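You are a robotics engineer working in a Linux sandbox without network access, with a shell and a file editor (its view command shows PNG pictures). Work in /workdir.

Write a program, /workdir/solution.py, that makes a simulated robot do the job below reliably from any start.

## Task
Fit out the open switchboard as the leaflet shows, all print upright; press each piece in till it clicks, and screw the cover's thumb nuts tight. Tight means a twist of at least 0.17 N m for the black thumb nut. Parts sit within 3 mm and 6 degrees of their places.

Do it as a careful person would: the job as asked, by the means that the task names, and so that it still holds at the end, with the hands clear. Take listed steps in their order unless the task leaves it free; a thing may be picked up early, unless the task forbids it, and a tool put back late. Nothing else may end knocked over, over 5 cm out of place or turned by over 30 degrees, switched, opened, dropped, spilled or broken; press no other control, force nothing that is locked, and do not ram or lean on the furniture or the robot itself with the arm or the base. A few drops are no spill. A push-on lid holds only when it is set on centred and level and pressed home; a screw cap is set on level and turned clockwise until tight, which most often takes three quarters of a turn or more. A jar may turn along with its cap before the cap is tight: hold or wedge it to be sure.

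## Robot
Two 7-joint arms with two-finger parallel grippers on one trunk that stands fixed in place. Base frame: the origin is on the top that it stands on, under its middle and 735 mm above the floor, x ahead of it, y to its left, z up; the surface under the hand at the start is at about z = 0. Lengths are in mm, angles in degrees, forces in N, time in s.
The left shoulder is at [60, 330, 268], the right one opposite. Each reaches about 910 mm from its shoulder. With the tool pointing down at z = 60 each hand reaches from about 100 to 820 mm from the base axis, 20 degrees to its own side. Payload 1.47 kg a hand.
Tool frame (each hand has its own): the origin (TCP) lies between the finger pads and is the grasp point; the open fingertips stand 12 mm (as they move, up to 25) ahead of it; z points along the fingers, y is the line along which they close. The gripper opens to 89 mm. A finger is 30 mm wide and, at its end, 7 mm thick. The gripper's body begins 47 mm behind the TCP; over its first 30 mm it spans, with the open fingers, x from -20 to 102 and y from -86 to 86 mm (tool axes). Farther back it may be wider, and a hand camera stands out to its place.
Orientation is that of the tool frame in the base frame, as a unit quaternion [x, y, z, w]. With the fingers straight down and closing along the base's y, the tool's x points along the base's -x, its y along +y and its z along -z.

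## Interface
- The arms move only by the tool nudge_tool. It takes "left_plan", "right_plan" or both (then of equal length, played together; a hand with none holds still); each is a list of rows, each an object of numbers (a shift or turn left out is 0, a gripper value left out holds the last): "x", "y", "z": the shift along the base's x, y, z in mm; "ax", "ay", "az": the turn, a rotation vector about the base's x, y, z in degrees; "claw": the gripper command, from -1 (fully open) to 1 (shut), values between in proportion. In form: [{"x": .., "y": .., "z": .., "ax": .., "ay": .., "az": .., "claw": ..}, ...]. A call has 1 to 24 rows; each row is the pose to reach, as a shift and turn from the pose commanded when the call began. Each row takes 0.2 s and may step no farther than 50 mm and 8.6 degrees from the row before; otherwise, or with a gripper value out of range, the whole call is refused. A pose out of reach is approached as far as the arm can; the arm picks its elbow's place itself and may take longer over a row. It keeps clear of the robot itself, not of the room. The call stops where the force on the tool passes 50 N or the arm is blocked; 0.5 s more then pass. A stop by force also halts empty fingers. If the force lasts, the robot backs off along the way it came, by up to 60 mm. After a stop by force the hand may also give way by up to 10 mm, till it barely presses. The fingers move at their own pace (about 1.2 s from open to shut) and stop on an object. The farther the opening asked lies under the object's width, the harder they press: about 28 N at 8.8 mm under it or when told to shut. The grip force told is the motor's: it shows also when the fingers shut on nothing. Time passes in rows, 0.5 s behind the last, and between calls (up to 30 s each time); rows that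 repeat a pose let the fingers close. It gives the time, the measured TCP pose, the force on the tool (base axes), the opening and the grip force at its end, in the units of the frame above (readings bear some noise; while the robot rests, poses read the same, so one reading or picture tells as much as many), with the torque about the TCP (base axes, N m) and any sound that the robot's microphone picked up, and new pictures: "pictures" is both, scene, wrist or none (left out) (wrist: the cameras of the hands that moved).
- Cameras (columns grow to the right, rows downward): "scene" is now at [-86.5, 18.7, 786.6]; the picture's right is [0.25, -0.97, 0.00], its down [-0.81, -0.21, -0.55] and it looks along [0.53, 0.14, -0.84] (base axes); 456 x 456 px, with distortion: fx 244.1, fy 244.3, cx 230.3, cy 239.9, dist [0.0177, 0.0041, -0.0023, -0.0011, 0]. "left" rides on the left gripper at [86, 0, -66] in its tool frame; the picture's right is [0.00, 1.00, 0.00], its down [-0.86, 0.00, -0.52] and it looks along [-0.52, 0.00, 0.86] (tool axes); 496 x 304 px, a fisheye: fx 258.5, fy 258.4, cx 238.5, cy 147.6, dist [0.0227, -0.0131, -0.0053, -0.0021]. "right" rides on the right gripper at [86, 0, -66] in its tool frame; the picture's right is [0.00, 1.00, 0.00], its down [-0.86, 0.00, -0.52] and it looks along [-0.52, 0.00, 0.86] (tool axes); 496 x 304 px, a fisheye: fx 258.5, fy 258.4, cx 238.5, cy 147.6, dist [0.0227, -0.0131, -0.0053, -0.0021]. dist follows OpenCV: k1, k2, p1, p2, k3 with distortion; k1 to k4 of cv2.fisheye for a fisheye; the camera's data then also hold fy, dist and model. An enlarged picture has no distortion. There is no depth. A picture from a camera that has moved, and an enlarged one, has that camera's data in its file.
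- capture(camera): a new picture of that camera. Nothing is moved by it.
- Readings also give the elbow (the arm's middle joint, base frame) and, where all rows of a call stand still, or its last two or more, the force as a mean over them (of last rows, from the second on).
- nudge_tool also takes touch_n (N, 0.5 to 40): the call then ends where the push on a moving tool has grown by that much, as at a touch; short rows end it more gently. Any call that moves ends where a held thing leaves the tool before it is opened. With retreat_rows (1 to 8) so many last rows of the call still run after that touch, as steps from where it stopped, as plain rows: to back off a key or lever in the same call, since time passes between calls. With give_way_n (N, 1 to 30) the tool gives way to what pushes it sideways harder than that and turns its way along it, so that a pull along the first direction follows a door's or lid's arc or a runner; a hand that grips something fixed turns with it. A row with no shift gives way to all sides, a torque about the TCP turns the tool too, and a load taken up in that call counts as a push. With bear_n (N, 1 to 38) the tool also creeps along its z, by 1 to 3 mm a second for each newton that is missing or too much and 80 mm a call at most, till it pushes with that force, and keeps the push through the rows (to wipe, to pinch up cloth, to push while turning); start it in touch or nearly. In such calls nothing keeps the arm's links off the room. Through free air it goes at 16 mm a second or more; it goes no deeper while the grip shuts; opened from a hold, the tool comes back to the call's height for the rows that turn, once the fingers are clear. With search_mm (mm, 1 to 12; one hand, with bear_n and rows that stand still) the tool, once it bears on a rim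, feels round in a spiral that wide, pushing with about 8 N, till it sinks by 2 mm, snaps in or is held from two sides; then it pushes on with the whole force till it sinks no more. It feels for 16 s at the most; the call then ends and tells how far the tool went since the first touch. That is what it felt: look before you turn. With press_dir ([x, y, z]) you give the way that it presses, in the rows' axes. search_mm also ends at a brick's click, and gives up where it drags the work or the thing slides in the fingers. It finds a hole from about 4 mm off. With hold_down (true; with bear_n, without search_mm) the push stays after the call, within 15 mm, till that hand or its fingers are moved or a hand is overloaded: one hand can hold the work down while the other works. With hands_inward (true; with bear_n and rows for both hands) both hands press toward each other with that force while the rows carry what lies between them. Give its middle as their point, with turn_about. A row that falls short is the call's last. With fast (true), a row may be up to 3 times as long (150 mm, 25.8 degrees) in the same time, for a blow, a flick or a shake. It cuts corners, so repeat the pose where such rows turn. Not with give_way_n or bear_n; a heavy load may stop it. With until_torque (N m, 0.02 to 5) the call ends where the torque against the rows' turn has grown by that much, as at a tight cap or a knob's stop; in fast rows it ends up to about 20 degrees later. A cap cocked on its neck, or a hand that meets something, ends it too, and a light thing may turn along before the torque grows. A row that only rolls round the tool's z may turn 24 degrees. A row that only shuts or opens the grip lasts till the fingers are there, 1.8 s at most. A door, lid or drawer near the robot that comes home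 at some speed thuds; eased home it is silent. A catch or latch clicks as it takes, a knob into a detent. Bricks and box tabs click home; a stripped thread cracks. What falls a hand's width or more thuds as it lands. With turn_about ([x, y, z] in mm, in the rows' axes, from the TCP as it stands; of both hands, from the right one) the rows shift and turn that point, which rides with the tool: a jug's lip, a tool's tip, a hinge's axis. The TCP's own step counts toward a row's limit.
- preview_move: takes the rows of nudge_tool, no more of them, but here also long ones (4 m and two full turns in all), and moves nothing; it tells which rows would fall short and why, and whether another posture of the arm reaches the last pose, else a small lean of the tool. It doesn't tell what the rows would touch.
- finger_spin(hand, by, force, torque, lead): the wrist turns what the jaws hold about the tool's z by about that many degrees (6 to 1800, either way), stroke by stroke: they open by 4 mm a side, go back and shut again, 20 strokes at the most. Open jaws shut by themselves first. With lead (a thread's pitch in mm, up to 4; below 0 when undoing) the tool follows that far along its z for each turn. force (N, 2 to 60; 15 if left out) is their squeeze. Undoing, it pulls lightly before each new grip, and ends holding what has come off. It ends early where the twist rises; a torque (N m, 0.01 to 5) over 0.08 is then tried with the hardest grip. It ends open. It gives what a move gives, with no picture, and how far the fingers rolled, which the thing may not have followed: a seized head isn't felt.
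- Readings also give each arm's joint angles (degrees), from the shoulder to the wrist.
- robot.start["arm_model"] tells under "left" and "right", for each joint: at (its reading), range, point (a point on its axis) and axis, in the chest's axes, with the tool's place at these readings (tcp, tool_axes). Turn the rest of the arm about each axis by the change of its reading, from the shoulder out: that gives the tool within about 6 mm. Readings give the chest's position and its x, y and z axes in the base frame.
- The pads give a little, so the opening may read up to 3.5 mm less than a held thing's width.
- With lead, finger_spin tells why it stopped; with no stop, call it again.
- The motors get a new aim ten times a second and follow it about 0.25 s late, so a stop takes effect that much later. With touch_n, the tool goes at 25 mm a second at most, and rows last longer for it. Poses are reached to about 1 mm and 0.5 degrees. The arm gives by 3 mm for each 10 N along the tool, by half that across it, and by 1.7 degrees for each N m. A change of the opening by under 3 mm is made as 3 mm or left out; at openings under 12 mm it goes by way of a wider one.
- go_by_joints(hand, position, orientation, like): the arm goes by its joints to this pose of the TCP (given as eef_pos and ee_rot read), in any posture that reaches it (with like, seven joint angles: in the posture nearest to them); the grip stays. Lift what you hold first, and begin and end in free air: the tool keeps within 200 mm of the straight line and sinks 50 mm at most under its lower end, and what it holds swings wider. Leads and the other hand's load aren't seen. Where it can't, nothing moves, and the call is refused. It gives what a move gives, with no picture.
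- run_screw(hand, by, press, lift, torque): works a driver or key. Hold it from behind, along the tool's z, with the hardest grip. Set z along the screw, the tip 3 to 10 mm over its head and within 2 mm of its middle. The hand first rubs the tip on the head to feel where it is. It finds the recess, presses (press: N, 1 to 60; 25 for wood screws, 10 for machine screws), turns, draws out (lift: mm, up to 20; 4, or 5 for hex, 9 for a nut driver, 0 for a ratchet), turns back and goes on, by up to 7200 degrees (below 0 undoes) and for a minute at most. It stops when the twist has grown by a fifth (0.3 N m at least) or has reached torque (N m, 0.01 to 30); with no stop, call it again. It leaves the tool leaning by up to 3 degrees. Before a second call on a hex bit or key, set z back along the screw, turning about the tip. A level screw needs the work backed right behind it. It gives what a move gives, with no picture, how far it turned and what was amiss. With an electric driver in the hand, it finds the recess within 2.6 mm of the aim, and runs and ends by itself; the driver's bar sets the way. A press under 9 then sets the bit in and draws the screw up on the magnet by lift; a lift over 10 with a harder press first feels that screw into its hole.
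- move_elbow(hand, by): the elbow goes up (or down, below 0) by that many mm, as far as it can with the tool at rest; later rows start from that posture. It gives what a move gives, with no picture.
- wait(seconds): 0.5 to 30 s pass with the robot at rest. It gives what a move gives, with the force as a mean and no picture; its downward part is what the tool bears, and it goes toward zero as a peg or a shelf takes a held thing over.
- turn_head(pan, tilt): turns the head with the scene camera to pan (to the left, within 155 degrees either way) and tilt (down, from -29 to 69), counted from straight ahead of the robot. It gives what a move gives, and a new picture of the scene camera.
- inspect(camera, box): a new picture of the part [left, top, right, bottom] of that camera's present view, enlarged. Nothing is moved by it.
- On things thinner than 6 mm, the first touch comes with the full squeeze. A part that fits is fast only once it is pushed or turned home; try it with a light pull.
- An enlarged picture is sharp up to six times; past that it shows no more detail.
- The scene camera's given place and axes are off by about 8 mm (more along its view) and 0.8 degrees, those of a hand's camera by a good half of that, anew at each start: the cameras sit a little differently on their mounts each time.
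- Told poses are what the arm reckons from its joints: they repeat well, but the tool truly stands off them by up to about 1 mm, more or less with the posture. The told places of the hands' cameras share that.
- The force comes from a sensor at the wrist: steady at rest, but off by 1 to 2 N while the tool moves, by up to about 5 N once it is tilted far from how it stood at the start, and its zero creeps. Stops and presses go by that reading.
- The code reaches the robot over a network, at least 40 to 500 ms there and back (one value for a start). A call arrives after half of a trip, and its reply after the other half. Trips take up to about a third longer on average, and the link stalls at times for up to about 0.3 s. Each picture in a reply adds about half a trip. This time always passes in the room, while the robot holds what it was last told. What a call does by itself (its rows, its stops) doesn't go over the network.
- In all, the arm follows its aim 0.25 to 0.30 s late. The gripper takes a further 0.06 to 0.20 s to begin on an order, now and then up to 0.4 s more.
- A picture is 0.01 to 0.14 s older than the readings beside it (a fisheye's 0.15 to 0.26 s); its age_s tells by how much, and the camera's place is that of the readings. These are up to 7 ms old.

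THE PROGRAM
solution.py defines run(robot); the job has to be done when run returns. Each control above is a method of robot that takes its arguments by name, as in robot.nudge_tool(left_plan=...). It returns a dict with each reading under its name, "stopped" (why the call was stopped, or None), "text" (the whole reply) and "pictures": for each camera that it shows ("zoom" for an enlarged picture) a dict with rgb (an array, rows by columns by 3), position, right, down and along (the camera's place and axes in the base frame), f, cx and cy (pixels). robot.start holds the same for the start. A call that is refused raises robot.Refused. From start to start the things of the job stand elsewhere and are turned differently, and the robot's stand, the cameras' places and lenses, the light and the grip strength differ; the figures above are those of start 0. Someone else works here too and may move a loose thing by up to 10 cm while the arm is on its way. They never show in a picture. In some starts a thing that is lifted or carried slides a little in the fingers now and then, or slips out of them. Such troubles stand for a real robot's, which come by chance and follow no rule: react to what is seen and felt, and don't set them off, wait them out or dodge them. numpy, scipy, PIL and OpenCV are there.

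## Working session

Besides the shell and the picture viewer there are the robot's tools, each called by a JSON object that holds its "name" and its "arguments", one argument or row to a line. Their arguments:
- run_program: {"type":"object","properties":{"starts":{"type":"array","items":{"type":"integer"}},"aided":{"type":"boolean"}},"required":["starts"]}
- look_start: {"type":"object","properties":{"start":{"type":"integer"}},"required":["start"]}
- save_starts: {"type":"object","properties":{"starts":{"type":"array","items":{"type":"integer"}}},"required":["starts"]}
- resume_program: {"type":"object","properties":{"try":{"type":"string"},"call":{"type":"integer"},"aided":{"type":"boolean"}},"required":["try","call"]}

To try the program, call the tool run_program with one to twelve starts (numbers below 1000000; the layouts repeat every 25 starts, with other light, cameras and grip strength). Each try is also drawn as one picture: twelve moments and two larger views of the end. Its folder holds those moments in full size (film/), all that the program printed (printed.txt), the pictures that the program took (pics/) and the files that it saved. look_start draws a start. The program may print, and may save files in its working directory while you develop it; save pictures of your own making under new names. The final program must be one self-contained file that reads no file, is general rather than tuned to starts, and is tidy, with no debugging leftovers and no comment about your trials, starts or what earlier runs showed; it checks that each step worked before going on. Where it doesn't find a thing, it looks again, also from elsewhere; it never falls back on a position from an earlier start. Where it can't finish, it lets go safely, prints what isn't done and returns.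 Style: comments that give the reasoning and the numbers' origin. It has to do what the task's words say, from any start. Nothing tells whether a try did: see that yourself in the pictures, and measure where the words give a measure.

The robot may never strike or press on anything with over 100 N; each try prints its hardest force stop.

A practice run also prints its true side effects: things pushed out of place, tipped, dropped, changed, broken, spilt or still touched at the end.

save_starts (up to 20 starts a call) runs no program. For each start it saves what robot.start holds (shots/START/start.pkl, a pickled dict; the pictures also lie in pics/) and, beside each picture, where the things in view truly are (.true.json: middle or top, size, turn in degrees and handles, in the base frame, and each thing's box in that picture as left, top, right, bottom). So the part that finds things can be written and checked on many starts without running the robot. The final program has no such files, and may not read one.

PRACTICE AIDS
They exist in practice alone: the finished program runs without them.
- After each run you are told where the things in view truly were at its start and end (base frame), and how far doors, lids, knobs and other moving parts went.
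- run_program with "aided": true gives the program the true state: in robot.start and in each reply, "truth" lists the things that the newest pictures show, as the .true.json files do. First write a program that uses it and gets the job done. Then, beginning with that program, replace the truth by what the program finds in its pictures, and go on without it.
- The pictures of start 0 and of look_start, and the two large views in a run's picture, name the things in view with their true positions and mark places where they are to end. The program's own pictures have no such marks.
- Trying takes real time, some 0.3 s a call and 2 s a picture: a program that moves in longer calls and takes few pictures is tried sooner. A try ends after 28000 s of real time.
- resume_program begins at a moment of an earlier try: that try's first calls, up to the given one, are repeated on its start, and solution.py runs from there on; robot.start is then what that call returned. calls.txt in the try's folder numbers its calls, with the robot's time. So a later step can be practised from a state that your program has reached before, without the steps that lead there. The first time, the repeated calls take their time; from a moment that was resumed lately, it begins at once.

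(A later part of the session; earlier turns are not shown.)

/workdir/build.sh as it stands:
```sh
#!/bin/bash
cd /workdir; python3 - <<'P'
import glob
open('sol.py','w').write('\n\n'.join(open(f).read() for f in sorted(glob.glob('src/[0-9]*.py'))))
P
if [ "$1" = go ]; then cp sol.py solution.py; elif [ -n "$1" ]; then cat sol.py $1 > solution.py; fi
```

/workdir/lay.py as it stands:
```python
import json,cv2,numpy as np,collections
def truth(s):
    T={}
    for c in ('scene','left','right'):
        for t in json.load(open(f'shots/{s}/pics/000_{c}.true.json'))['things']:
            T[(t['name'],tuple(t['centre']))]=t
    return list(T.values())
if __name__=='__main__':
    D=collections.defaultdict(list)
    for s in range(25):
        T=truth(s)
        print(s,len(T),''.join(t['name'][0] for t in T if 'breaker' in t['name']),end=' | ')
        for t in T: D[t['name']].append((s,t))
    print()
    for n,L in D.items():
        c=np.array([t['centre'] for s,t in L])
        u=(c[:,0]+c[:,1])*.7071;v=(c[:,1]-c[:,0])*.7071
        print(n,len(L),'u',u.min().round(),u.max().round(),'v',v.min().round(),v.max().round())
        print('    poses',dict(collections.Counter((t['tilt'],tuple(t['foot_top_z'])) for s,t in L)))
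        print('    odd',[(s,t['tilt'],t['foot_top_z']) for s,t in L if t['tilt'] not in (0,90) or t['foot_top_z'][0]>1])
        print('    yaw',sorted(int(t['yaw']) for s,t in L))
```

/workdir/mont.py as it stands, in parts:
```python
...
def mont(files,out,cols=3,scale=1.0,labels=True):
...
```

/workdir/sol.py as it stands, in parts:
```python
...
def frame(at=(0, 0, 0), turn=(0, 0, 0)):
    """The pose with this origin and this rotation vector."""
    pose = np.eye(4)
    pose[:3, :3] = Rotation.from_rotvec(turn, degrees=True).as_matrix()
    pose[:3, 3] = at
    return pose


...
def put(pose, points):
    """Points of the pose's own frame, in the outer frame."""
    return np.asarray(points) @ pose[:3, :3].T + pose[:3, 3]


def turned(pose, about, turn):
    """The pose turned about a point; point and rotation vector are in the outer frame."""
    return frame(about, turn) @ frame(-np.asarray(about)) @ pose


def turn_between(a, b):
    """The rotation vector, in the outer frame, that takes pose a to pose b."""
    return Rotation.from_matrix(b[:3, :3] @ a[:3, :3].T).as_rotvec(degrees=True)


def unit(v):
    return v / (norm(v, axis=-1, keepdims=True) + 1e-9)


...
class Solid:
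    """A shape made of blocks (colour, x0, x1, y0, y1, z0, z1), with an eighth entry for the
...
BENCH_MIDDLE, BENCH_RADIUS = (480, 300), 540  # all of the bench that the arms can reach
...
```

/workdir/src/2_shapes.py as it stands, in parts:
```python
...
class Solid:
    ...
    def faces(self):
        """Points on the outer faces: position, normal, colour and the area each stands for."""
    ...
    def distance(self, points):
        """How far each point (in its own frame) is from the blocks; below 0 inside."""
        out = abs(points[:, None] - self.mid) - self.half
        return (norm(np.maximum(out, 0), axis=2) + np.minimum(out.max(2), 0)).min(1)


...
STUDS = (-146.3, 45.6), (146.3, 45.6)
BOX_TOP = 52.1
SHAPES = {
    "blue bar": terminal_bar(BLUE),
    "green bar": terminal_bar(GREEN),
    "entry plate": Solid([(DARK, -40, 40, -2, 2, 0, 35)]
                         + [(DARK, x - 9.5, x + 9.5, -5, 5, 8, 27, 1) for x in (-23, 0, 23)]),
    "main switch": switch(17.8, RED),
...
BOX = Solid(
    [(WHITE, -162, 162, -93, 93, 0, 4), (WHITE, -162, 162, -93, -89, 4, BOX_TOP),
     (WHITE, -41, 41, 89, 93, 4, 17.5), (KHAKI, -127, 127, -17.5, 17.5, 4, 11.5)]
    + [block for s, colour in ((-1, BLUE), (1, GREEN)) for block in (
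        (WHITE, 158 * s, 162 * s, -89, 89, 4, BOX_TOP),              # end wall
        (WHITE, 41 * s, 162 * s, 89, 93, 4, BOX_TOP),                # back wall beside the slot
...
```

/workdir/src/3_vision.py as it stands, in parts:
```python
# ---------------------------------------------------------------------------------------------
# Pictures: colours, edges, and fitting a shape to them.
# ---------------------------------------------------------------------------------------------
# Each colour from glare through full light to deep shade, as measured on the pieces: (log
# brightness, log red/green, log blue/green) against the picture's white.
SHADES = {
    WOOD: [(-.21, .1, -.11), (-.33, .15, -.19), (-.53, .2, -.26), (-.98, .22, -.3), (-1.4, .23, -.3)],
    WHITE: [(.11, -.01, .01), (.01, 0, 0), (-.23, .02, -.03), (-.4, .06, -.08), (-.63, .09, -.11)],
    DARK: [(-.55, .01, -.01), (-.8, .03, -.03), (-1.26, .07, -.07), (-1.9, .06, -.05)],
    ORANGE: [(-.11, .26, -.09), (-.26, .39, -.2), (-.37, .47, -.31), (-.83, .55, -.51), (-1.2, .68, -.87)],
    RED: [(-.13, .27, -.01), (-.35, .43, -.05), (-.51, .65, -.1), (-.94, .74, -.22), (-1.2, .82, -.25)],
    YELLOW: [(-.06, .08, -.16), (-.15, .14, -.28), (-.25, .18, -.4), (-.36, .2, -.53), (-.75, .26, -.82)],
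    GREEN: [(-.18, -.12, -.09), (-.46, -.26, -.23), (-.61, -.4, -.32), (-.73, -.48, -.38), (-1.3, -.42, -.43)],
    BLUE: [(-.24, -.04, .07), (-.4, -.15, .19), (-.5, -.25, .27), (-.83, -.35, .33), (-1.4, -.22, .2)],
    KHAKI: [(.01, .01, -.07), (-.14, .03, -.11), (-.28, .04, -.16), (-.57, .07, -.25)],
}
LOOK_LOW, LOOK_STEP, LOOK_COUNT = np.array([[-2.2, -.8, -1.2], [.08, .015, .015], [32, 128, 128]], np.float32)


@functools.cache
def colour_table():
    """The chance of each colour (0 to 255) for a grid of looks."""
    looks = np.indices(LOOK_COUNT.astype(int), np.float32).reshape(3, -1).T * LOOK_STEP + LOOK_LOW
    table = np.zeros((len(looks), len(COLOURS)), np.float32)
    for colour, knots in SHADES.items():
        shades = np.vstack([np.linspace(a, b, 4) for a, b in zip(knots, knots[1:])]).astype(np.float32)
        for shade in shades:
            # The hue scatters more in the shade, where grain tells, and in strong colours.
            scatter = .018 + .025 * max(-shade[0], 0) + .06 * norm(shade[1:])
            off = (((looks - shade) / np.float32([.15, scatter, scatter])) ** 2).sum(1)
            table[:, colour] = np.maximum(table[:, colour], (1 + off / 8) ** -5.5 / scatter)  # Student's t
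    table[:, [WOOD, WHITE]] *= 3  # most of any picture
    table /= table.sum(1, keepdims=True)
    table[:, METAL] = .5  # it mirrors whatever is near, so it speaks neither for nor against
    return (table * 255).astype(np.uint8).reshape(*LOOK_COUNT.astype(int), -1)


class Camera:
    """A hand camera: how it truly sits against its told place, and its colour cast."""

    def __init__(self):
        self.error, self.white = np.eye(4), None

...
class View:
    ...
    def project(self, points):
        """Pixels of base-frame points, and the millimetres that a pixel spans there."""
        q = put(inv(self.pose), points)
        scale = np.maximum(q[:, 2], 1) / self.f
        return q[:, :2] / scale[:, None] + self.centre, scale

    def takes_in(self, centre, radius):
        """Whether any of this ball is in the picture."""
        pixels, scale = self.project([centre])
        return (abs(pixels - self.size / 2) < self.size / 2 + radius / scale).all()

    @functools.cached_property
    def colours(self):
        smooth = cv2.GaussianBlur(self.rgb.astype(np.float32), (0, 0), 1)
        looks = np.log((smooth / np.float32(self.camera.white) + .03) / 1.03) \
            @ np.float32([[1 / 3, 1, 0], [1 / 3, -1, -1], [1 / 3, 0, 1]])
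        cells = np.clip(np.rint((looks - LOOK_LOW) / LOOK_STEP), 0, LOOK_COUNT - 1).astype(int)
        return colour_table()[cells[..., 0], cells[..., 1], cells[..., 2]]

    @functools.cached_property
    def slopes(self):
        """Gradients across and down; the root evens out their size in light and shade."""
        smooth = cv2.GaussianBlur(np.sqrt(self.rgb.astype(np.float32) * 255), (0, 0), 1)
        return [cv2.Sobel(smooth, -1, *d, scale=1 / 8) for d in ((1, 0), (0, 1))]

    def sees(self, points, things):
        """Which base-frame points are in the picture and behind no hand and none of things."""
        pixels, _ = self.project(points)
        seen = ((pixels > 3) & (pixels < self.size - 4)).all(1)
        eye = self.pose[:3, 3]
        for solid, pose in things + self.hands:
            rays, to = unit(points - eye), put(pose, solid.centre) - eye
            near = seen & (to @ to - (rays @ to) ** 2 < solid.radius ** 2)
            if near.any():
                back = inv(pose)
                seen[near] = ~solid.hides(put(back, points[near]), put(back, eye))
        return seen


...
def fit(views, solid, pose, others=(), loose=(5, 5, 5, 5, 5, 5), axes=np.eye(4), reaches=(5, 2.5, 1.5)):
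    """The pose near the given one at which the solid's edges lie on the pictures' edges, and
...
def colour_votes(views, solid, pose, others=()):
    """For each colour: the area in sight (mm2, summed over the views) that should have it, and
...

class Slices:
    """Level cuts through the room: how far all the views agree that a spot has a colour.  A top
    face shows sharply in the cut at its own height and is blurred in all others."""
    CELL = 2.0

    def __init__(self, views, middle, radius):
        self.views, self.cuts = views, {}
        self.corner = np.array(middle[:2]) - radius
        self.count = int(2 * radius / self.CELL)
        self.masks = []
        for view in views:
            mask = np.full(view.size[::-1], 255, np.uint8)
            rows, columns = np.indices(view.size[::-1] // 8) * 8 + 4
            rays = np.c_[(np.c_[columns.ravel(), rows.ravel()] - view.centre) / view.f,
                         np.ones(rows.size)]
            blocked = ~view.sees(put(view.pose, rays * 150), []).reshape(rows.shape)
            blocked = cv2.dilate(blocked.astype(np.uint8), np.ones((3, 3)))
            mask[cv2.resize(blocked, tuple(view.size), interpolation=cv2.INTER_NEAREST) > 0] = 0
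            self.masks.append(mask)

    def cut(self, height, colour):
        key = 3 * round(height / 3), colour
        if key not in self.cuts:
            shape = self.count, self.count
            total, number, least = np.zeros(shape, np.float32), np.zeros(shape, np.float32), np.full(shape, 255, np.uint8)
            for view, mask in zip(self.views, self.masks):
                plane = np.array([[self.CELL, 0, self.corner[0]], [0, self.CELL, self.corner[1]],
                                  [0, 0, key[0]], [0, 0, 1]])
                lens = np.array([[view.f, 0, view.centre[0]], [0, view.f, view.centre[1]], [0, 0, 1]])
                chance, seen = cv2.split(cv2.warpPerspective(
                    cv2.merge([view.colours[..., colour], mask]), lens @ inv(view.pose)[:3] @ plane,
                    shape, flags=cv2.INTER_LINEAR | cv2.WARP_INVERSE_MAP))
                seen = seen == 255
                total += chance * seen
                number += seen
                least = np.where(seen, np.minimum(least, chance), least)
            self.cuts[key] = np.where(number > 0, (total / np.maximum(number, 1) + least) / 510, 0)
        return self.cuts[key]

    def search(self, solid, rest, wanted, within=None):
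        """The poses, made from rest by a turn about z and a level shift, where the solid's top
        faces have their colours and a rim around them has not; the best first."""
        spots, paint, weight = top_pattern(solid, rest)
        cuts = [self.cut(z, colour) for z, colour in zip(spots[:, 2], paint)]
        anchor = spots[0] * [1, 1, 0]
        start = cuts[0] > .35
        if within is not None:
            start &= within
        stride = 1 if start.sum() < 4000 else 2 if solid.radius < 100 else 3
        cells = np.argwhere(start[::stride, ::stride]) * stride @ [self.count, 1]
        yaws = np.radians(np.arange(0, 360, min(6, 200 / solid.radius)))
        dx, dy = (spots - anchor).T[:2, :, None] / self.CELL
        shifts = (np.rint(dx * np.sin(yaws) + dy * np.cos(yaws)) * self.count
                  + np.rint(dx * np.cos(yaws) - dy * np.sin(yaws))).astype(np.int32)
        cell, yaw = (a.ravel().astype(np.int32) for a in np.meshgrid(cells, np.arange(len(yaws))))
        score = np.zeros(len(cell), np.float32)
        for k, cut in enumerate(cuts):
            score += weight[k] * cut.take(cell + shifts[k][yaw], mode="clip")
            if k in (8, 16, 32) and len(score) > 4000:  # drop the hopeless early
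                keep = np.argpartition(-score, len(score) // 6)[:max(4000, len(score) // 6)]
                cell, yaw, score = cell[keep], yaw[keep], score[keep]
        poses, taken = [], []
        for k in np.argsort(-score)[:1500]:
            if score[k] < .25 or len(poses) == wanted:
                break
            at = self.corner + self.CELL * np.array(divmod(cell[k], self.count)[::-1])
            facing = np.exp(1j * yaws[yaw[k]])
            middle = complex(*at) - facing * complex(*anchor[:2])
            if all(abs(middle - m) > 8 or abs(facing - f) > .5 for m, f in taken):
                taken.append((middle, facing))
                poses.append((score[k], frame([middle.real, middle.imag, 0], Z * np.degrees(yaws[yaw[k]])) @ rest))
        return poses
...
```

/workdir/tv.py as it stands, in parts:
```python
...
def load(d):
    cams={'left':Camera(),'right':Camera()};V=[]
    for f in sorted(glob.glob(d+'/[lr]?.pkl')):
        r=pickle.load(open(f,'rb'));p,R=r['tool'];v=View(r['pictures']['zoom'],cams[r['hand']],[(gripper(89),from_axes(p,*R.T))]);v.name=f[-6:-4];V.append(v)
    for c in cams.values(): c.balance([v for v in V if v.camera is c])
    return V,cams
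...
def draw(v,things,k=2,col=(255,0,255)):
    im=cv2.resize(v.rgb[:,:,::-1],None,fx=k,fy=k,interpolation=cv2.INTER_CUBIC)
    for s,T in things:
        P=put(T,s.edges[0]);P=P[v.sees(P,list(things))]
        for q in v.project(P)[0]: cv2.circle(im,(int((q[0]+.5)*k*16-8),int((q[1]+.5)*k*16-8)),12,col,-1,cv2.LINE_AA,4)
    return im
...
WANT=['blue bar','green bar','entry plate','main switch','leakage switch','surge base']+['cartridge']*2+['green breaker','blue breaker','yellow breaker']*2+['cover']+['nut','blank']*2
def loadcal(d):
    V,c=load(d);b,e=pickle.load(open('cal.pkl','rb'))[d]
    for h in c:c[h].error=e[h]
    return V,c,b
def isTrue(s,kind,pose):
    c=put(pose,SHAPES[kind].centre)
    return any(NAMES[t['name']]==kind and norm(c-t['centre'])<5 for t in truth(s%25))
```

```bash
cd /workdir && cat > t5.py <<'P'
from tv import *
MARKS=Solid([(KHAKI,-127,127,-17.5,17.5,4,11.5)]+[(c,49.6*s,120.5*s,y,y+2.3,25.2,31.3) for s,c in((-1,BLUE),(1,GREEN)) for y in (55.7,70.8)],step=5)
for d in sorted(glob.glob('runs/012_start*'))+['runs/011_start19']:
    V,c=load(d);t=time.time()
    S=Slices([v for v in V if v.name[0]=='l'],BENCH_MIDDLE,BENCH_RADIUS)
    H=S.search(MARKS,np.eye(4),3)
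    print(d,round(time.time()-t,1),[(round(float(s),2),p[:2,3].round(),round(turn_between(np.eye(4),p)[2])) for s,p in H])
P
python3 t5.py
```

```text
runs/012_start0 0.9 [(0.33, array([520., 371.]), -134), (0.32, array([506., 357.]), -134), (0.32, array([511., 367.]), -137)]
runs/012_start1 0.2 [(0.53, array([509., 363.]), 44), (0.51, array([503., 357.]), 44), (0.47, array([496., 349.]), 46)]
runs/012_start10 0.2 [(0.49, array([506., 363.]), 46), (0.45, array([514., 371.]), 46), (0.44, array([500., 357.]), 46)]
runs/012_start11 0.2 [(0.38, array([498., 349.]), 46), (0.36, array([510., 361.]), 46), (0.36, array([504., 355.]), 46)]
runs/012_start2 0.2 [(0.52, array([503., 363.]), 44), (0.5, array([511., 371.]), 44), (0.47, array([497., 357.]), 44)]
runs/012_start3 0.2 [(0.3, array([508., 363.]), -134), (0.29, array([513., 375.]), -137), (0.27, array([494., 349.]), -134)]
runs/012_start4 0.1 [(0.26, array([494., 357.]), 46)]
runs/012_start5 0.2 [(0.41, array([502., 361.]), 46), (0.38, array([512., 373.]), 46), (0.33, array([520., 379.]), 46)]
runs/012_start6 0.2 [(0.28, array([503., 365.]), -137), (0.28, array([509., 371.]), -137), (0.27, array([497., 359.]), -137)]
runs/012_start7 0.2 [(0.58, array([502., 363.]), 46), (0.53, array([508., 369.]), 46), (0.52, array([496., 357.]), 46)]
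runs/012_start8 0.2 [(0.53, array([504., 363.]), 46), (0.5, array([510., 369.]), 46), (0.48, array([498., 357.]), 46)]
runs/012_start9 0.2 [(0.34, array([509., 369.]), -137), (0.33, array([509., 373.]), 44), (0.33, array([503., 363.]), -137)]
runs/011_start19 0.2 [(0.26, array([500., 369.]), 46)]
```

```bash
cd /workdir && cat > t5.py <<'P'
from tv import *
MARKS=Solid([(KHAKI,-127,127,-17.5,17.5,4,11.5)]+[(c,49.6*s,120.5*s,y,y+2.3,25.2,31.3) for s,c in((-1,BLUE),(1,GREEN)) for y in (55.7,70.8)],step=5)
for d in sorted(glob.glob('runs/012_start*'))+['runs/011_start19']:
    V,c=load(d);t=time.time()
    H=sorted((h for v in V for h in Slices([v],BENCH_MIDDLE,BENCH_RADIUS).search(MARKS,np.eye(4),1)),key=lambda h:-h[0])
    print(d,round(time.time()-t,1),[(round(float(s),2),*p[:2,3].round().tolist(),round(turn_between(np.eye(4),p)[2])) for s,p in H[:5]])
P
python3 t5.py
```

```text
runs/012_start0 1.2 [(0.63, 505.0, 355.0, 44), (0.63, 506.0, 357.0, 46), (0.59, 505.0, 365.0, 44), (0.57, 502.0, 361.0, 46), (0.48, 506.0, 351.0, 46)]
runs/012_start1 0.5 [(0.62, 502.0, 355.0, 46), (0.56, 504.0, 357.0, 46), (0.55, 500.0, 355.0, 46), (0.55, 509.0, 365.0, 44), (0.48, 500.0, 353.0, 46)]
runs/012_start10 0.5 [(0.65, 504.0, 359.0, 46), (0.59, 502.0, 357.0, 46), (0.5, 501.0, 361.0, 44), (0.45, 502.0, 359.0, 46), (0.39, 509.0, 369.0, -136)]
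runs/012_start11 0.5 [(0.69, 502.0, 355.0, 46), (0.6, 498.0, 353.0, 46), (0.57, 506.0, 355.0, 46), (0.52, 515.0, 369.0, 44), (0.44, 517.0, 365.0, -136)]
runs/012_start2 0.5 [(0.56, 498.0, 359.0, 46), (0.54, 498.0, 361.0, 46), (0.54, 499.0, 359.0, 44), (0.5, 497.0, 357.0, 44), (0.4, 495.0, 347.0, 44)]
runs/012_start3 0.4 [(0.67, 508.0, 363.0, 46), (0.57, 500.0, 369.0, 46), (0.48, 509.0, 359.0, 44), (0.42, 514.0, 361.0, -134), (0.42, 509.0, 371.0, 41)]
runs/012_start4 0.5 [(0.71, 500.0, 363.0, 46), (0.61, 496.0, 361.0, 46), (0.56, 504.0, 353.0, 46), (0.44, 500.0, 359.0, 46), (0.42, 513.0, 373.0, -136)]
runs/012_start5 0.5 [(0.5, 499.0, 361.0, 44), (0.46, 501.0, 359.0, 44), (0.42, 508.0, 355.0, 46), (0.4, 502.0, 359.0, 46), (0.38, 516.0, 361.0, -134)]
runs/012_start6 0.5 [(0.61, 499.0, 361.0, 44), (0.59, 501.0, 353.0, 44), (0.57, 495.0, 363.0, 44), (0.44, 496.0, 353.0, 46), (0.42, 505.0, 369.0, 44)]
runs/012_start7 0.5 [(0.73, 502.0, 363.0, 46), (0.64, 502.0, 363.0, 46), (0.58, 498.0, 359.0, 46), (0.46, 507.0, 369.0, -136), (0.45, 511.0, 367.0, -136)]
runs/012_start8 0.5 [(0.71, 506.0, 365.0, 46), (0.61, 504.0, 365.0, 46), (0.56, 502.0, 361.0, 46), (0.48, 502.0, 369.0, 46), (0.4, 507.0, 369.0, 41)]
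runs/012_start9 0.5 [(0.65, 500.0, 363.0, 46), (0.56, 498.0, 353.0, 46), (0.55, 506.0, 369.0, 46), (0.53, 497.0, 361.0, 44), (0.51, 499.0, 361.0, 44)]
runs/011_start19 0.5 [(0.54, 496.0, 367.0, 46), (0.48, 497.0, 365.0, 44), (0.47, 500.0, 369.0, 46), (0.4, 500.0, 367.0, 46), (0.4, 518.0, 377.0, -134)]
```

```bash
cd /workdir && python3 - <<'P'
s=open('src/3_vision.py').read()
s=s.replace('''    def takes_in(self, centre, radius):''','''    def rays(self, pixels):
        return unit(np.c_[(pixels - self.centre) / self.f, np.ones(len(pixels))]) @ self.pose[:3, :3].T

    def takes_in(self, centre, radius):''')
s=s.replace('''    def sees(self, points, things):''','''    @functools.cached_property
    def open_sky(self):
        """255 where no hand stands in the picture."""
        rows, columns = np.indices(self.size[::-1] // 8) * 8 + 4
        rays = self.rays(np.c_[columns.ravel(), rows.ravel()])
        free = self.sees(self.pose[:3, 3] + rays * 200, []).reshape(rows.shape)
        free = cv2.erode(free.astype(np.uint8) * 255, np.ones((3, 3)))
        return cv2.resize(free, tuple(self.size), interpolation=cv2.INTER_NEAREST)

    def sees(self, points, things):''')
a=s.index('class Slices:');b=s.index('    def search(self')
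s=s[:a]+'''class Slices:
    """Level cuts through the room: how far all the views agree that a spot has a colour.  A top
    face shows sharply in the cut at its own height and is blurred in all others."""
    CELL = 2.0

    def __init__(self, views, middle, radius):
        self.views, self.cuts = views, {}
        self.corner = np.array(middle[:2]) - radius
        self.count = int(2 * radius / self.CELL)

    def cells(self, points):
        """Rows and columns of base-frame points; those outside go to the border."""
        cells = np.rint((points[..., :2] - self.corner) / self.CELL).astype(int)
        return tuple(np.moveaxis(np.clip(cells, 0, self.count - 1), -1, 0)[::-1])

    def lay(self, view, image, height):
        """An image of this view laid on the level plane, and where the view shows that plane."""
        plane = np.array([[self.CELL, 0, self.corner[0]], [0, self.CELL, self.corner[1]],
                          [0, 0, height], [0, 0, 1]])
        lens = np.array([[view.f, 0, view.centre[0]], [0, view.f, view.centre[1]], [0, 0, 1]])
        laid, seen = cv2.split(cv2.warpPerspective(
            cv2.merge([image, view.open_sky]), lens @ inv(view.pose)[:3] @ plane,
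            (self.count, self.count), flags=cv2.INTER_LINEAR | cv2.WARP_INVERSE_MAP))
        return laid * (seen == 255), seen == 255

    def cut(self, height, colour):
        key = 3 * round(height / 3), colour
        if key not in self.cuts:
            chance, seen = map(np.array, zip(*(self.lay(view, view.colours[..., colour], key[0])
                                               for view in self.views)))
            mean = chance.sum(0, np.float32) / np.maximum(seen.sum(0, np.uint8), 1)
            self.cuts[key] = (mean + np.where(seen, chance, 255).min(0)) * seen.any(0) / 510
        return self.cuts[key]

    def tops(self, things):
        """The height of the known things over each cell."""
        tops = np.zeros((self.count, self.count), np.float32)
        for solid, pose in things:
            points = put(pose, solid.skin)
            np.maximum.at(tops, self.cells(points), points[:, 2])
        return cv2.morphologyEx(tops, cv2.MORPH_CLOSE, np.ones((3, 3)))

'''+s[b:]
s=s.replace('''    def search(self, solid, rest, wanted, within=None):''','''    def search(self, solid, rest, within):''')
s=s.replace('''        start = cuts[0] > .35
        if within is not None:
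            start &= within
''','''        start = (cuts[0] > .35) & within
''').replace("len(poses) == wanted","len(poses) == 8")
open('src/3_vision.py','w').write(s)

open('src/4_finding.py','w').write('''# ---------------------------------------------------------------------------------------------
# Finding the switchboard, and the cameras' errors with it.
# ---------------------------------------------------------------------------------------------
BENCH_MIDDLE, BENCH_RADIUS = (480, 300), 540  # all of the bench that the arms can reach


def box_by_rail(view):
    """The box's two possible poses if this view shows its khaki rail (254 x 35) whole."""
    khaki = cv2.morphologyEx(view.colours[..., KHAKI], cv2.MORPH_OPEN, np.ones((5, 5))) > 128
    for outline in cv2.findContours(khaki.astype(np.uint8), cv2.RETR_EXTERNAL, cv2.CHAIN_APPROX_NONE)[0]:
        eye, rays = view.pose[:3, 3], view.rays(outline[:, 0])
        spots = eye + rays * (RAIL_TOP - eye[2]) / rays[:, 2:]
        middle, sides, yaw = cv2.minAreaRect(spots[:, :2].astype(np.float32))
        if abs(max(sides) - 254) < 20 and abs(min(sides) - 35) < 8:
            return [frame([*middle, 0], Z * (yaw + 90 * (sides[0] < sides[1]) + turn)) for turn in (0, 180)]
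    return []


def calibrate(views):
    """Gives the box's pose, or None, and corrects the places of the cameras that saw it.  The
    box stands flat and its size is known, so views from all round leave one way for a camera to
    sit.  The first round uses only views that show the whole rail, the later ones all."""
    box, spots = None, BOX.edges[0][::25]
    for reaches in ((7, 5, 4, 3, 2, 1.5), (5, 3, 2, 1.5), (2.5, 1.5)):
        sightings = []
        for view in views:
            starts = [box] if view.camera.calibrated and box is not None else box_by_rail(view)
            fits = [fit([view], BOX, start, loose=(8, 8, 8, .7, .7, 2), reaches=reaches) for start in starts]
            pose, share = max(fits, key=lambda f: f[1], default=(np.eye(4), 0))
            inside = view.sees(put(pose, spots), [])
            if share > .5 and inside.mean() > .4:
                sightings.append((view, pose, spots[inside], view.project(put(pose, spots[inside]))[0]))
        if len(sightings) < 2:
            return None
        cameras = list({view.camera for view, *_ in sightings})

        def misses(x):
            for camera, error in zip(cameras, x[3:].reshape(-1, 6)):
                camera.error, camera.calibrated = frame(error[:3], error[3:]), True
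            pose = frame([*x[:2], 0], Z * x[2])
            return np.concatenate(
                [(view.project(put(pose, local))[0] - pixels).ravel() for view, _, local, pixels in sightings]
                + [x[3:] / np.tile([5, 5, 5, .5, .5, .5], len(cameras))])  # the errors' stated size

        box = sightings[0][1]
        guess = np.r_[box[:2, 3], turn_between(np.eye(4), box)[2], np.zeros(6 * len(cameras))]
        best = least_squares(misses, guess, loss="soft_l1").x
        spread = np.median(abs(misses(best)))
        box = frame([*best[:2], 0], Z * best[2])
    return box if spread < 1.5 else None  # pixels


# ---------------------------------------------------------------------------------------------
# Finding the loose pieces.
# ---------------------------------------------------------------------------------------------
ON_TOP = 5, 5, .01, .01, .01, 5  # how loose the pose of a thing is that stands flat
# Kinds with the same body, which only a lever's colour tells apart.
LOOKALIKES = ({"main switch", "leakage switch"}, {"green breaker", "blue breaker", "yellow breaker"})


class Piece:
    def __init__(self, kind, pose, lead=0.):
        self.kind, self.solid, self.pose = kind, SHAPES[kind], pose
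        self.lead = lead  # by how much this kind and way round fit better than any other

    @property
    def centre(self):
        return put(self.pose, self.solid.centre)

    @property
    def body(self):
        return self.solid, self.pose


def resting(kind, rare):
    """Poses in which the piece can rest on the top; the rare ones follow a fall."""
    thin_in_y = kind.endswith(("bar", "plate"))
    if kind in ("cover", "nut"):
        ups = [Z] + [X] * (rare and kind == "nut")
    elif kind.endswith(("switch", "breaker", "base")):
        ups = [Z, X, -X] + [Y, -Y] * rare + [-Z] * (rare and kind == "surge base")
    else:
        ups = [Z, Y if thin_in_y else X] + [X if thin_in_y else Y] * rare
    for up in ups:
        pose = frame(turn=X * 180 if up[2] < 0 else np.cross(up, Z) * 90)
        yield frame(-Z * put(pose, SHAPES[kind].skin)[:, 2].min()) @ pose


def twins(kind, pose):
    """The kinds and poses that fill nearly the same room as this one, and differ from it."""
    yield kind, pose
    if kind.endswith(("switch", "breaker", "base", "cover")):
        half_turn = frame(turn=Z * 180)
    elif kind != "entry plate":  # that one is the same either way up
        middle = Z * 8.1 if kind.endswith("bar") else SHAPES[kind].centre  # of the coloured body
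        half_turn = turned(np.eye(4), middle, Y * 180)
    else:
        return
    yield kind, pose @ half_turn
    for other in next((sorted(group - {kind}) for group in LOOKALIKES if kind in group), []):
        yield other, pose
        yield other, pose @ half_turn


def identify(views, kind, pose, others):
    """The piece among the twins whose colours and edges fit best."""
    options = []
    for other, turned_pose in twins(kind, pose):
        due, met = colour_votes(views, SHAPES[other], turned_pose, others)
        edges = fit(views, SHAPES[other], turned_pose, others, (.5, .5, .5, .5, .5, .5), reaches=(1.5,))[1]
        options.append(((met - due / 2)[DARK:KHAKI].sum(), edges, other, turned_pose))
    return options


def colour_share(views, solid, pose, others):
    """How much of what should be in sight has its colour; little in sight counts against it."""
    due, met = (votes[:METAL].sum() for votes in colour_votes(views, solid, pose, others))
    return met / (due + 50)


def overlap(a, pose_a, b, pose_b):
    """Whether two solids reach into one another by more than a fit may be off."""
    if norm(put(pose_a, a.centre) - put(pose_b, b.centre)) > a.radius + b.radius:
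        return False
    for first, second, between in ((a, b, inv(pose_a) @ pose_b), (b, a, inv(pose_b) @ pose_a)):
        under_skin = second.faces[0][::5] - 1.5 * second.faces[1][::5]
        if (first.distance(put(between, under_skin)) < 0).mean() > .1:
            return True
    return False


def find(views, wanted, known, middle=BENCH_MIDDLE, radius=BENCH_RADIUS, rare=False):
    """Looks for the wanted kinds (one entry a piece) among the known (solid, pose) things and
    gives the pieces that it finds.  The clearest are taken first, as they explain away false
    matches and tell what they hide of the others."""
    slices, wanted, found = Slices(views, middle, radius), list(wanted), []
    for least_edges in (.5, .45, .4):
        others = known + [piece.body for piece in found]
        tops, matches = slices.tops(others), []
        for kind in dict.fromkeys(wanted):
            solid = SHAPES[kind]
            rough = [hit for low, high, height in ((0, 1, 0), (2, 12, 4)) for rest in resting(kind, rare)
                     for hit in slices.search(solid, frame(Z * height) @ rest, (tops >= low) & (tops < high))
                     if not any(overlap(solid, hit[1], *thing) for thing in others)]
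            for _, pose in sorted(rough, key=lambda hit: -hit[0])[:3 + 3 * wanted.count(kind)]:
                pose, edges = fit(views, solid, pose, others, ON_TOP, reaches=(4, 2.5, 1.5))
                colours = colour_share(views, solid, pose, others)
                if edges > least_edges and colours > .6:
                    matches.append((edges + colours, kind, pose, edges, colours))
        for _, kind, pose, e, c in sorted(matches, key=lambda match: -match[0]):
            others = known + [piece.body for piece in found]
            if not any(overlap(SHAPES[kind], pose, *thing) for thing in others):
                options = identify(views, kind, pose, others)
                options.sort(key=lambda o: -(o[0] + 1000 * o[1]))
                piece = Piece(*options[0][2:])
                piece.dbg = least_edges, round(e, 2), round(c, 2), [(round(o[0] - options[0][0]), round(float(o[1] - options[0][1]), 2)) for o in options[1:3]]
                if piece.kind in wanted:
                    wanted.remove(piece.kind)
                    found.append(piece)
    return found
''')
s=open('src/3_vision.py').read()
s=s.replace("self.error, self.white = np.eye(4), None","self.error, self.calibrated, self.white = np.eye(4), False, None")
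open('src/3_vision.py','w').write(s)
s=open('src/2_shapes.py').read()
s=s.replace("BOX_TOP = 52.1","BOX_TOP, RAIL_TOP = 52.1, 11.5").replace("-17.5, 17.5, 4, 11.5)","-17.5, 17.5, 4, RAIL_TOP)")
open('src/2_shapes.py','w').write(s)
P
./build.sh; cat > t5.py <<'P'
from tv import *
C={}
for d in sorted(glob.glob('runs/012_start*'))+['runs/011_start19']:
    V,c=load(d);t=time.time()
    b=calibrate(V);C[d]=b,{h:c[h].error for h in c}
    print(d,round(time.time()-t,1),b[:2,3],turn_between(np.eye(4),b)[2].round(2),[x.calibrated for x in c.values()],[len(box_by_rail(v))//2 for v in V])
pickle.dump(C,open('cal.pkl','wb'))
P
python3 t5.py
cat > t6.py <<'P'
from tv import *
for s in map(int,sys.argv[2:]):
    d=f'runs/012_start{s}' if s<12 else 'runs/011_start19'
    V,c,b=loadcal(d);t=time.time()
    F=find(V,WANT,[(BOX,b)]);left=list(WANT)
    for p in F:left.remove(p.kind)
    print(s,round(time.time()-t,1),'missing',left,'nottrue',[(p.kind,p.centre.round().tolist()) for p in F if p.kind!='blank' and not isTrue(s,p.kind,p.pose)])
    if sys.argv[1]=='v':
        for p in F:print('   ',p.kind,p.centre.round(),p.pose[2,:3].round(),p.dbg)
    pickle.dump([(p.kind,p.pose) for p in F],open(f'v/found{s}.pkl','wb'))
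P
python3 t6.py v 0 7
```

```text
runs/012_start0 1.5 [508.74 367.04] 44.87 [True, True] [0, 1, 0, 1, 1, 0, 0, 1, 1, 1, 0, 0]
runs/012_start1 0.8 [508.63 365.83] 44.87 [True, True] [0, 1, 0, 1, 1, 0, 0, 1, 1, 1, 0, 0]
runs/012_start10 0.5 [509.27 367.95] 44.89 [True, False] [0, 0, 0, 1, 0, 0, 0, 1, 0, 0, 0, 0]
runs/012_start11 0.8 [509.63 365.32] 44.97 [True, True] [0, 1, 0, 1, 1, 0, 0, 1, 1, 1, 0, 0]
runs/012_start2 0.8 [509.29 367.55] 44.93 [True, True] [0, 1, 0, 1, 1, 0, 0, 1, 1, 1, 0, 0]
runs/012_start3 0.8 [508.57 369.  ] 45.11 [True, True] [0, 1, 0, 1, 1, 0, 0, 0, 1, 1, 0, 0]
runs/012_start4 0.7 [509.75 368.15] 44.6 [True, True] [0, 1, 0, 0, 0, 0, 0, 1, 1, 1, 0, 0]
runs/012_start5 0.7 [508.72 367.57] 45.11 [True, True] [0, 1, 0, 0, 1, 0, 0, 0, 1, 1, 0, 0]
runs/012_start6 0.8 [508.48 367.34] 44.91 [True, True] [0, 1, 0, 1, 1, 0, 0, 1, 1, 1, 0, 0]
runs/012_start7 0.8 [509.74 367.83] 45.01 [True, True] [0, 1, 0, 1, 1, 0, 0, 1, 1, 1, 0, 0]
runs/012_start8 0.7 [508.5  367.64] 44.86 [True, True] [0, 1, 0, 0, 1, 0, 0, 1, 1, 1, 0, 0]
runs/012_start9 0.8 [509.18 367.5 ] 44.72 [True, True] [0, 1, 0, 1, 1, 0, 0, 1, 1, 1, 0, 0]
runs/011_start19 0.7 [507.8  369.08] 45.04 [True, True] [0, 0, 0, 1, 1, 0, 0, 0, 1, 1, 0, 0]
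0 11.2 missing ['entry plate', 'cover'] nottrue [('nut', [546.0, 66.0, 8.0]), ('surge base', [206.0, 202.0, 18.0])]
    leakage switch [ 300. -112.   18.] [ 1. -0.  0.] (0.5, np.float64(0.83), np.float64(0.94), [(-77, 0.0), (-90, -0.05)])
    cartridge [347. -19.   7.] [ 1.  0. -0.] (0.5, np.float64(0.81), np.float64(0.96), [(-17, -0.03)])
    cartridge [654. 145.   7.] [1. 0. 0.] (0.5, np.float64(0.82), np.float64(0.92), [(5, -0.03)])
    main switch [290. 101.  18.] [1. 0. 0.] (0.5, np.float64(0.76), np.float64(0.95), [(-551, 0.0), (-493, -0.07)])
    blank [714. 389.   9.] [1. 0. 0.] (0.5, np.float64(0.77), np.float64(0.94), [(0, -0.09)])
    green bar [542. 215.   6.] [-0.  1.  0.] (0.5, np.float64(0.73), np.float64(0.96), [(-375, -0.1)])
    blue bar [496. 134.   6.] [0. 1. 0.] (0.5, np.float64(0.73), np.float64(0.95), [(-128, -0.12)])
    blank [107. 144.   9.] [ 1. -0.  0.] (0.5, np.float64(0.74), np.float64(0.92), [(0, -0.1)])
    green breaker [292. 225.  37.] [-0.  0.  1.] (0.5, np.float64(0.78), np.float64(0.87), [(-688, -0.06), (-831, 0.0)])
    blue breaker [491.  51.  37.] [-0.  0.  1.] (0.5, np.float64(0.81), np.float64(0.81), [(-330, -0.04), (-424, 0.0)])
    yellow breaker [312. 314.  37.] [ 0. -0.  1.] (0.5, np.float64(0.78), np.float64(0.83), [(-1180, -0.06), (-1397, 0.0)])
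    yellow breaker [397. 116.  37.] [-0. -0.  1.] (0.5, np.float64(0.77), np.float64(0.83), [(-575, -0.05), (-656, 0.0)])
    green breaker [456.  19.  37.] [-0. -0.  1.] (0.5, np.float64(0.69), np.float64(0.9), [(-341, -0.03), (-408, 0.0)])
    nut [546.  66.   8.] [0. 0. 1.] (0.5, np.float64(0.76), np.float64(0.74), [(0, 0.0)])
    nut [820. 368.   9.] [-0.  0.  1.] (0.5, np.float64(0.73), np.float64(0.68), [(0, 0.0)])
    surge base [206. 202.  18.] [1. 0. 0.] (0.4, np.float64(0.42), np.float64(0.83), [(-106, -0.03)])
    blue breaker [377. 238.  37.] [0. 0. 1.] (0.4, np.float64(0.43), np.float64(0.74), [(-1191, -0.05), (-1605, 0.0)])
7 10.9 missing ['entry plate', 'main switch', 'surge base', 'yellow breaker', 'cover'] nottrue [('nut', [717.0, 375.0, 8.0])]
    cartridge [558. 190.   7.] [1. 0. 0.] (0.5, np.float64(0.84), np.float64(0.96), [(-115, -0.03)])
    cartridge [299.  39.   7.] [-1.  0.  0.] (0.5, np.float64(0.81), np.float64(0.97), [(-15, 0.0)])
    blank [375.  -9.   9.] [ 1. -0.  0.] (0.5, np.float64(0.79), np.float64(0.92), [(0, -0.05)])
    leakage switch [310. -89.  18.] [ 1. -0. -0.] (0.5, np.float64(0.77), np.float64(0.93), [(-166, 0.0), (-163, -0.06)])
    green breaker [463.  28.  37.] [-0. -0.  1.] (0.5, np.float64(0.77), np.float64(0.88), [(-344, -0.04), (-422, 0.0)])
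    blue breaker [395. 155.  37.] [-0. -0.  1.] (0.5, np.float64(0.77), np.float64(0.86), [(-799, -0.06), (-1034, 0.0)])
    yellow breaker [325. 271.  37.] [-0. -0.  1.] (0.5, np.float64(0.74), np.float64(0.88), [(-1199, -0.04), (-1382, -0.04)])
    blue bar [686. 225.   6.] [ 0.  1. -0.] (0.5, np.float64(0.69), np.float64(0.92), [(-431, -0.07)])
    blank [614. 248.   9.] [1. 0. 0.] (0.5, np.float64(0.71), np.float64(0.9), [(0, -0.07)])
    green breaker [289. 153.  37.] [-0. -0.  1.] (0.5, np.float64(0.74), np.float64(0.86), [(-717, -0.04), (-888, 0.0)])
    green bar [595. 147.   5.] [-0.  1.  0.] (0.5, np.float64(0.65), np.float64(0.94), [(-356, -0.11)])
    blue breaker [499.  80.  37.] [-0.  0.  1.] (0.5, np.float64(0.74), np.float64(0.8), [(-335, -0.04), (-456, 0.0)])
    nut [679. 338.   8.] [-0.  0.  1.] (0.5, np.float64(0.73), np.float64(0.74), [(0, 0.0)])
    nut [717. 375.   8.] [ 0. -0. -1.] (0.5, np.float64(0.72), np.float64(0.71), [(0, 0.0)])
```

```bash
cd /workdir && cat > t7.py <<'P'
from tv import *
s=int(sys.argv[1]);d=f'runs/012_start{s}' if s<12 else 'runs/011_start19'
V,c,b=loadcal(d);F=[(SHAPES[k],p) for k,p in pickle.load(open(f'v/found{s}.pkl','rb'))]
mont.mont([draw(v,F,1) for v in V],'v/a.png',4,1)
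for t in truth(s): 
    if any(k in t['name'] for k in sys.argv[2:]):print(t['name'],t['centre'],t['yaw'],t['tilt'])
S=Slices(V,BENCH_MIDDLE,BENCH_RADIUS);tops=S.tops([(BOX,b)])
for kind in ('cover','entry plate','surge base','main switch'):
    for rest in resting(kind,False):
        for sc,p in S.search(SHAPES[kind],rest,tops<1)[:3]:
            p2,e=fit(V,SHAPES[kind],p,[(BOX,b)],ON_TOP,reaches=(4,2.5,1.5))
            print(kind,round(float(sc),2),put(p,SHAPES[kind].centre).round(),round(e,2),round(colour_share(V,SHAPES[kind],p2,[(BOX,b)]),2))
P
python3 t7.py 7 cover plate base main yellow
```

```text
grey front cover [805.0, 541.0, 11.0] 135.0 0
cable entry plate [621.0, 425.0, 21.0] 79.0 0
red main switch [103.0, 179.0, 18.0] -12.0 90
surge protector base [217.0, 245.0, 18.0] 143.0 90
yellow circuit breaker [506.0, 158.0, 38.0] 22.0 0
yellow circuit breaker [324.0, 271.0, 38.0] 45.0 0
cover 0.46 [360. 511.  11.] 0.07 0.51
cover 0.45 [362. 521.  11.] 0.08 0.51
cover 0.45 [839. 574.  11.] 0.22 0.51
entry plate 0.58 [131. -92.  18.] 0.29 0.82
entry plate 0.53 [-6. 25. 18.] 0.48 0.69
entry plate 0.52 [125. -86.  18.] 0.24 0.77
entry plate 0.66 [-15.  38.   5.] 0.26 0.71
entry plate 0.62 [-21.  37.   5.] 0.3 0.75
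entry plate 0.61 [131. -93.   5.] 0.14 0.64
surge base 0.5 [1001.  593.   28.] 0.03 0.9
surge base 0.5 [410. 774.  28.] 0.3 0.84
surge base 0.48 [501. 730.  28.] 0.14 0.89
surge base 0.8 [ 17. 106.  18.] 0.18 0.56
surge base 0.71 [-44. 200.  18.] 0.09 0.53
surge base 0.66 [10. 96. 18.] 0.17 0.54
surge base 0.81 [ 22. 109.  18.] 0.12 0.61
surge base 0.76 [290. -95.  18.] 0.43 0.91
surge base 0.69 [909. 452.  18.] 0.1 0.77
main switch 0.4 [ 22. 109.  37.] 0.1 0.41
main switch 0.39 [225. 245.  37.] 0.19 0.64
main switch 0.39 [ 17. 141.  37.] 0.11 0.47
main switch 0.6 [311. -90.  18.] 0.77 0.91
main switch 0.59 [-41. 184.  18.] 0.16 0.59
main switch 0.56 [-40. 180.  18.] 0.1 0.57
main switch 0.61 [311. -90.  18.] 0.72 0.9
main switch 0.52 [-27. 177.  18.] 0.12 0.44
main switch 0.52 [391. 753.  18.] 0.13 0.78
```

View /workdir/v/a.png

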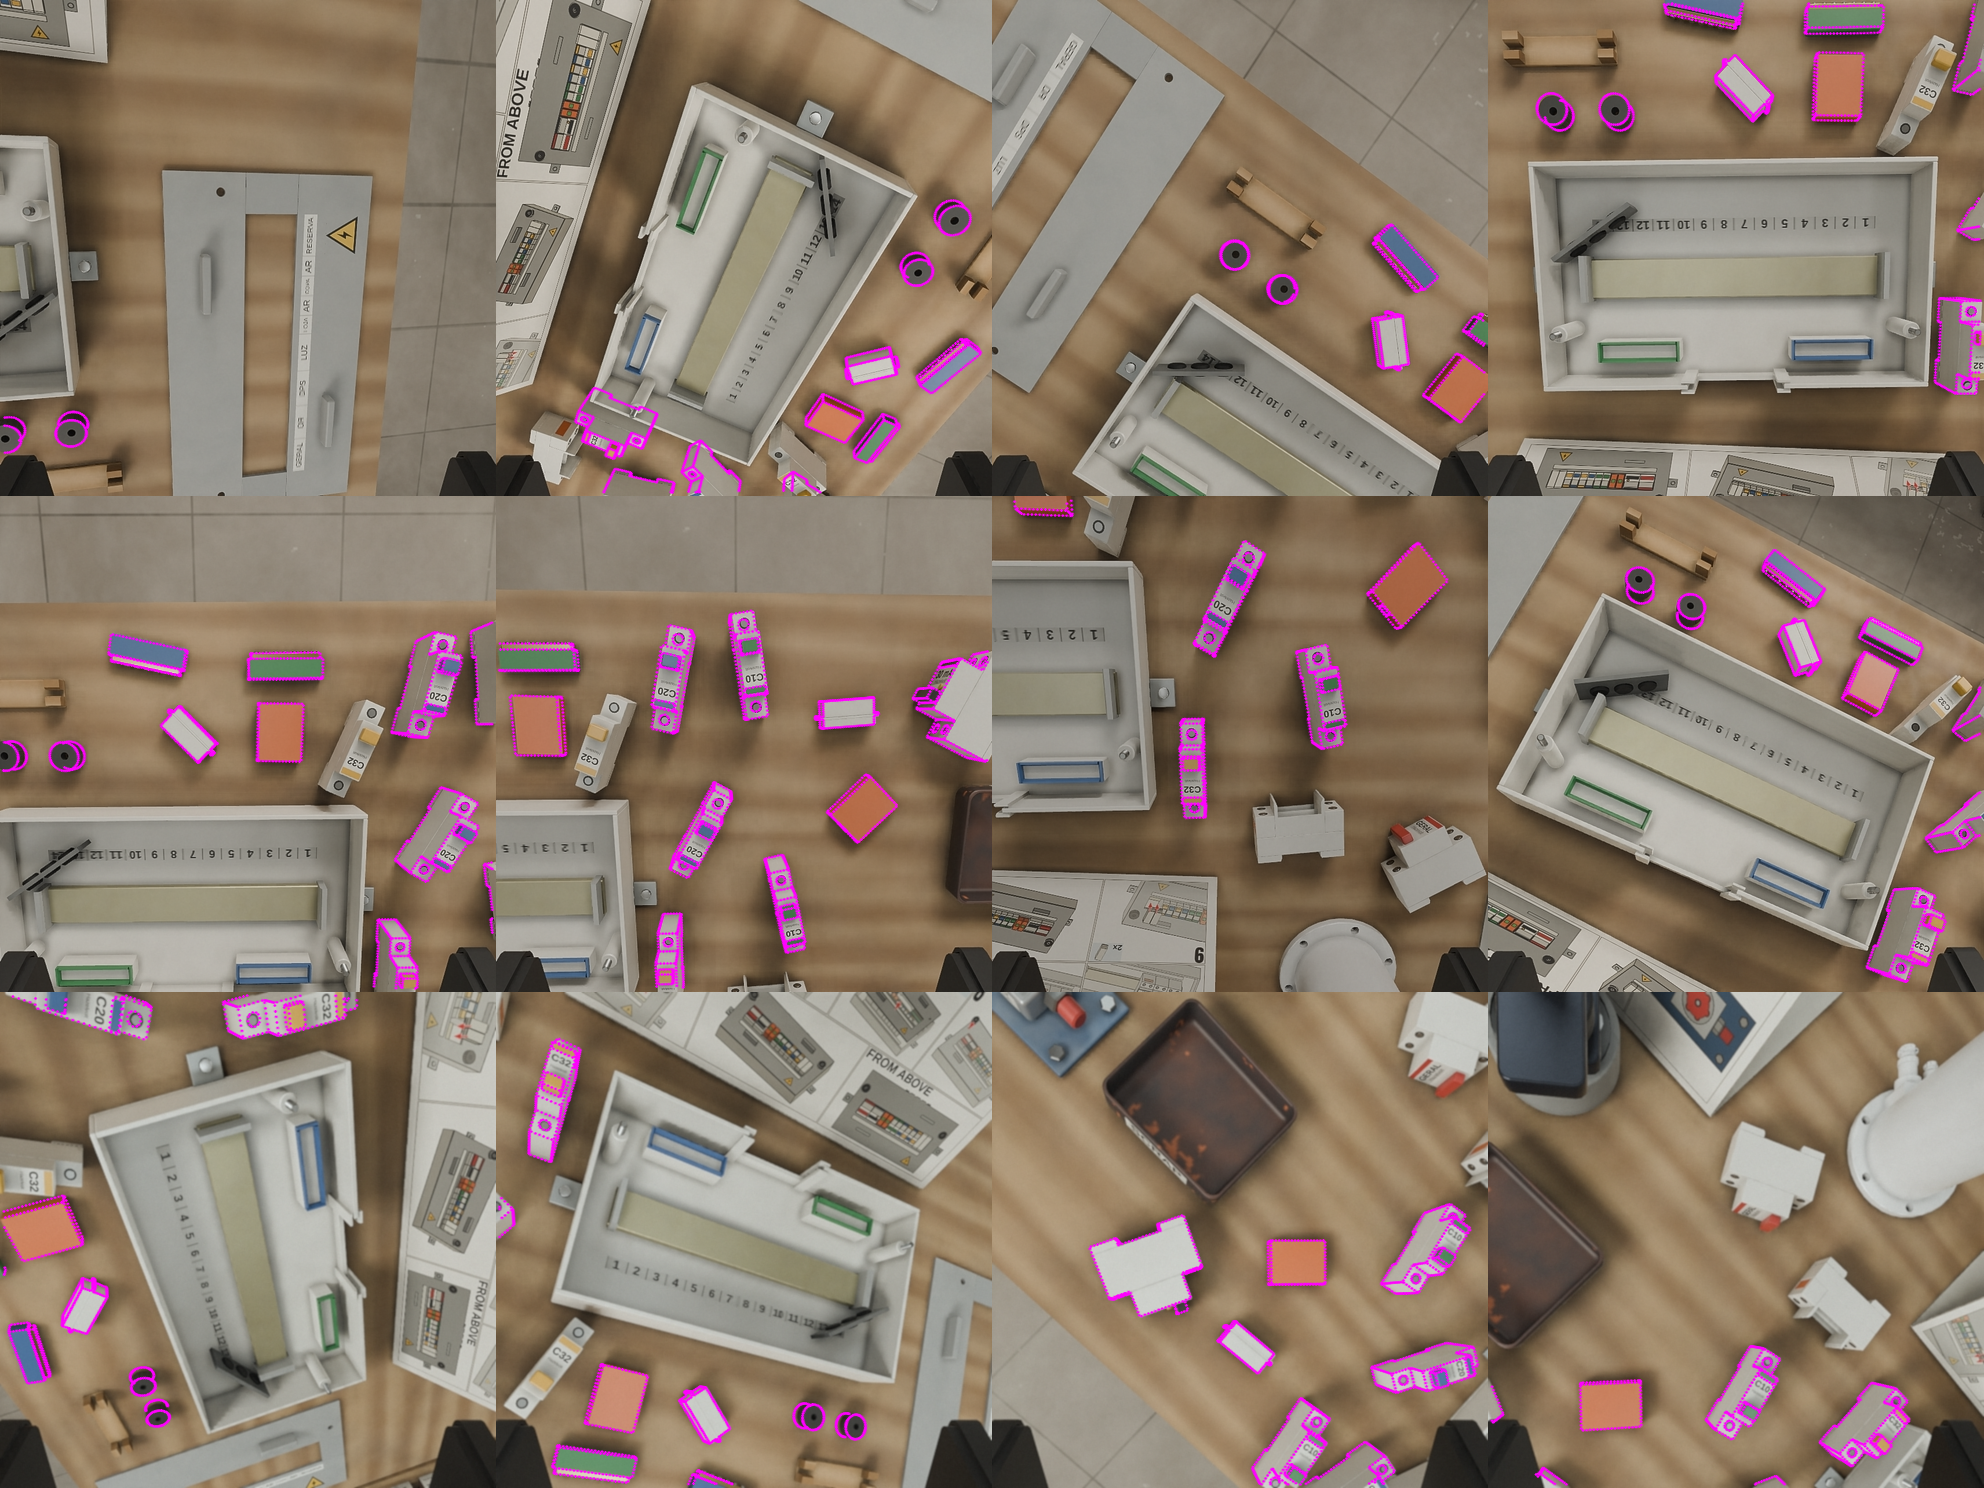

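```bash
cd /workdir && cat > t8.py <<'P'
from tv import *
s=int(sys.argv[1]);d=f'runs/012_start{s}' if s<12 else 'runs/011_start19'
V,c,b=loadcal(d)
S=Slices(V,BENCH_MIDDLE,BENCH_RADIUS)
ims=[cv2.cvtColor((S.cut(z,c)*255).astype(np.uint8)[::-1],cv2.COLOR_GRAY2BGR) for z,c in ((36,WHITE),(3,WHITE),(39,DARK),(66,WHITE),(75,YELLOW),(0,WOOD))]
mont.mont(ims,'v/a.png',3,1)
v=V[0];l=np.log((cv2.GaussianBlur(v.rgb,(0,0),2)/v.camera.white+.03)/1.03)
for r,c_ in((250,190),(400,210),(200,330)):
    x=l[r,c_];print(x.mean(),x[0]-x[1],x[2]-x[1])
P
python3 t8.py 7
```

```text
-0.14394713953318458 -0.011248673152850663 0.006624614420375652
-0.12869277847885266 -0.011339050521908672 0.013812235601743952
-0.17275671095690082 -0.0176932049359515 0.005500058660287188
```

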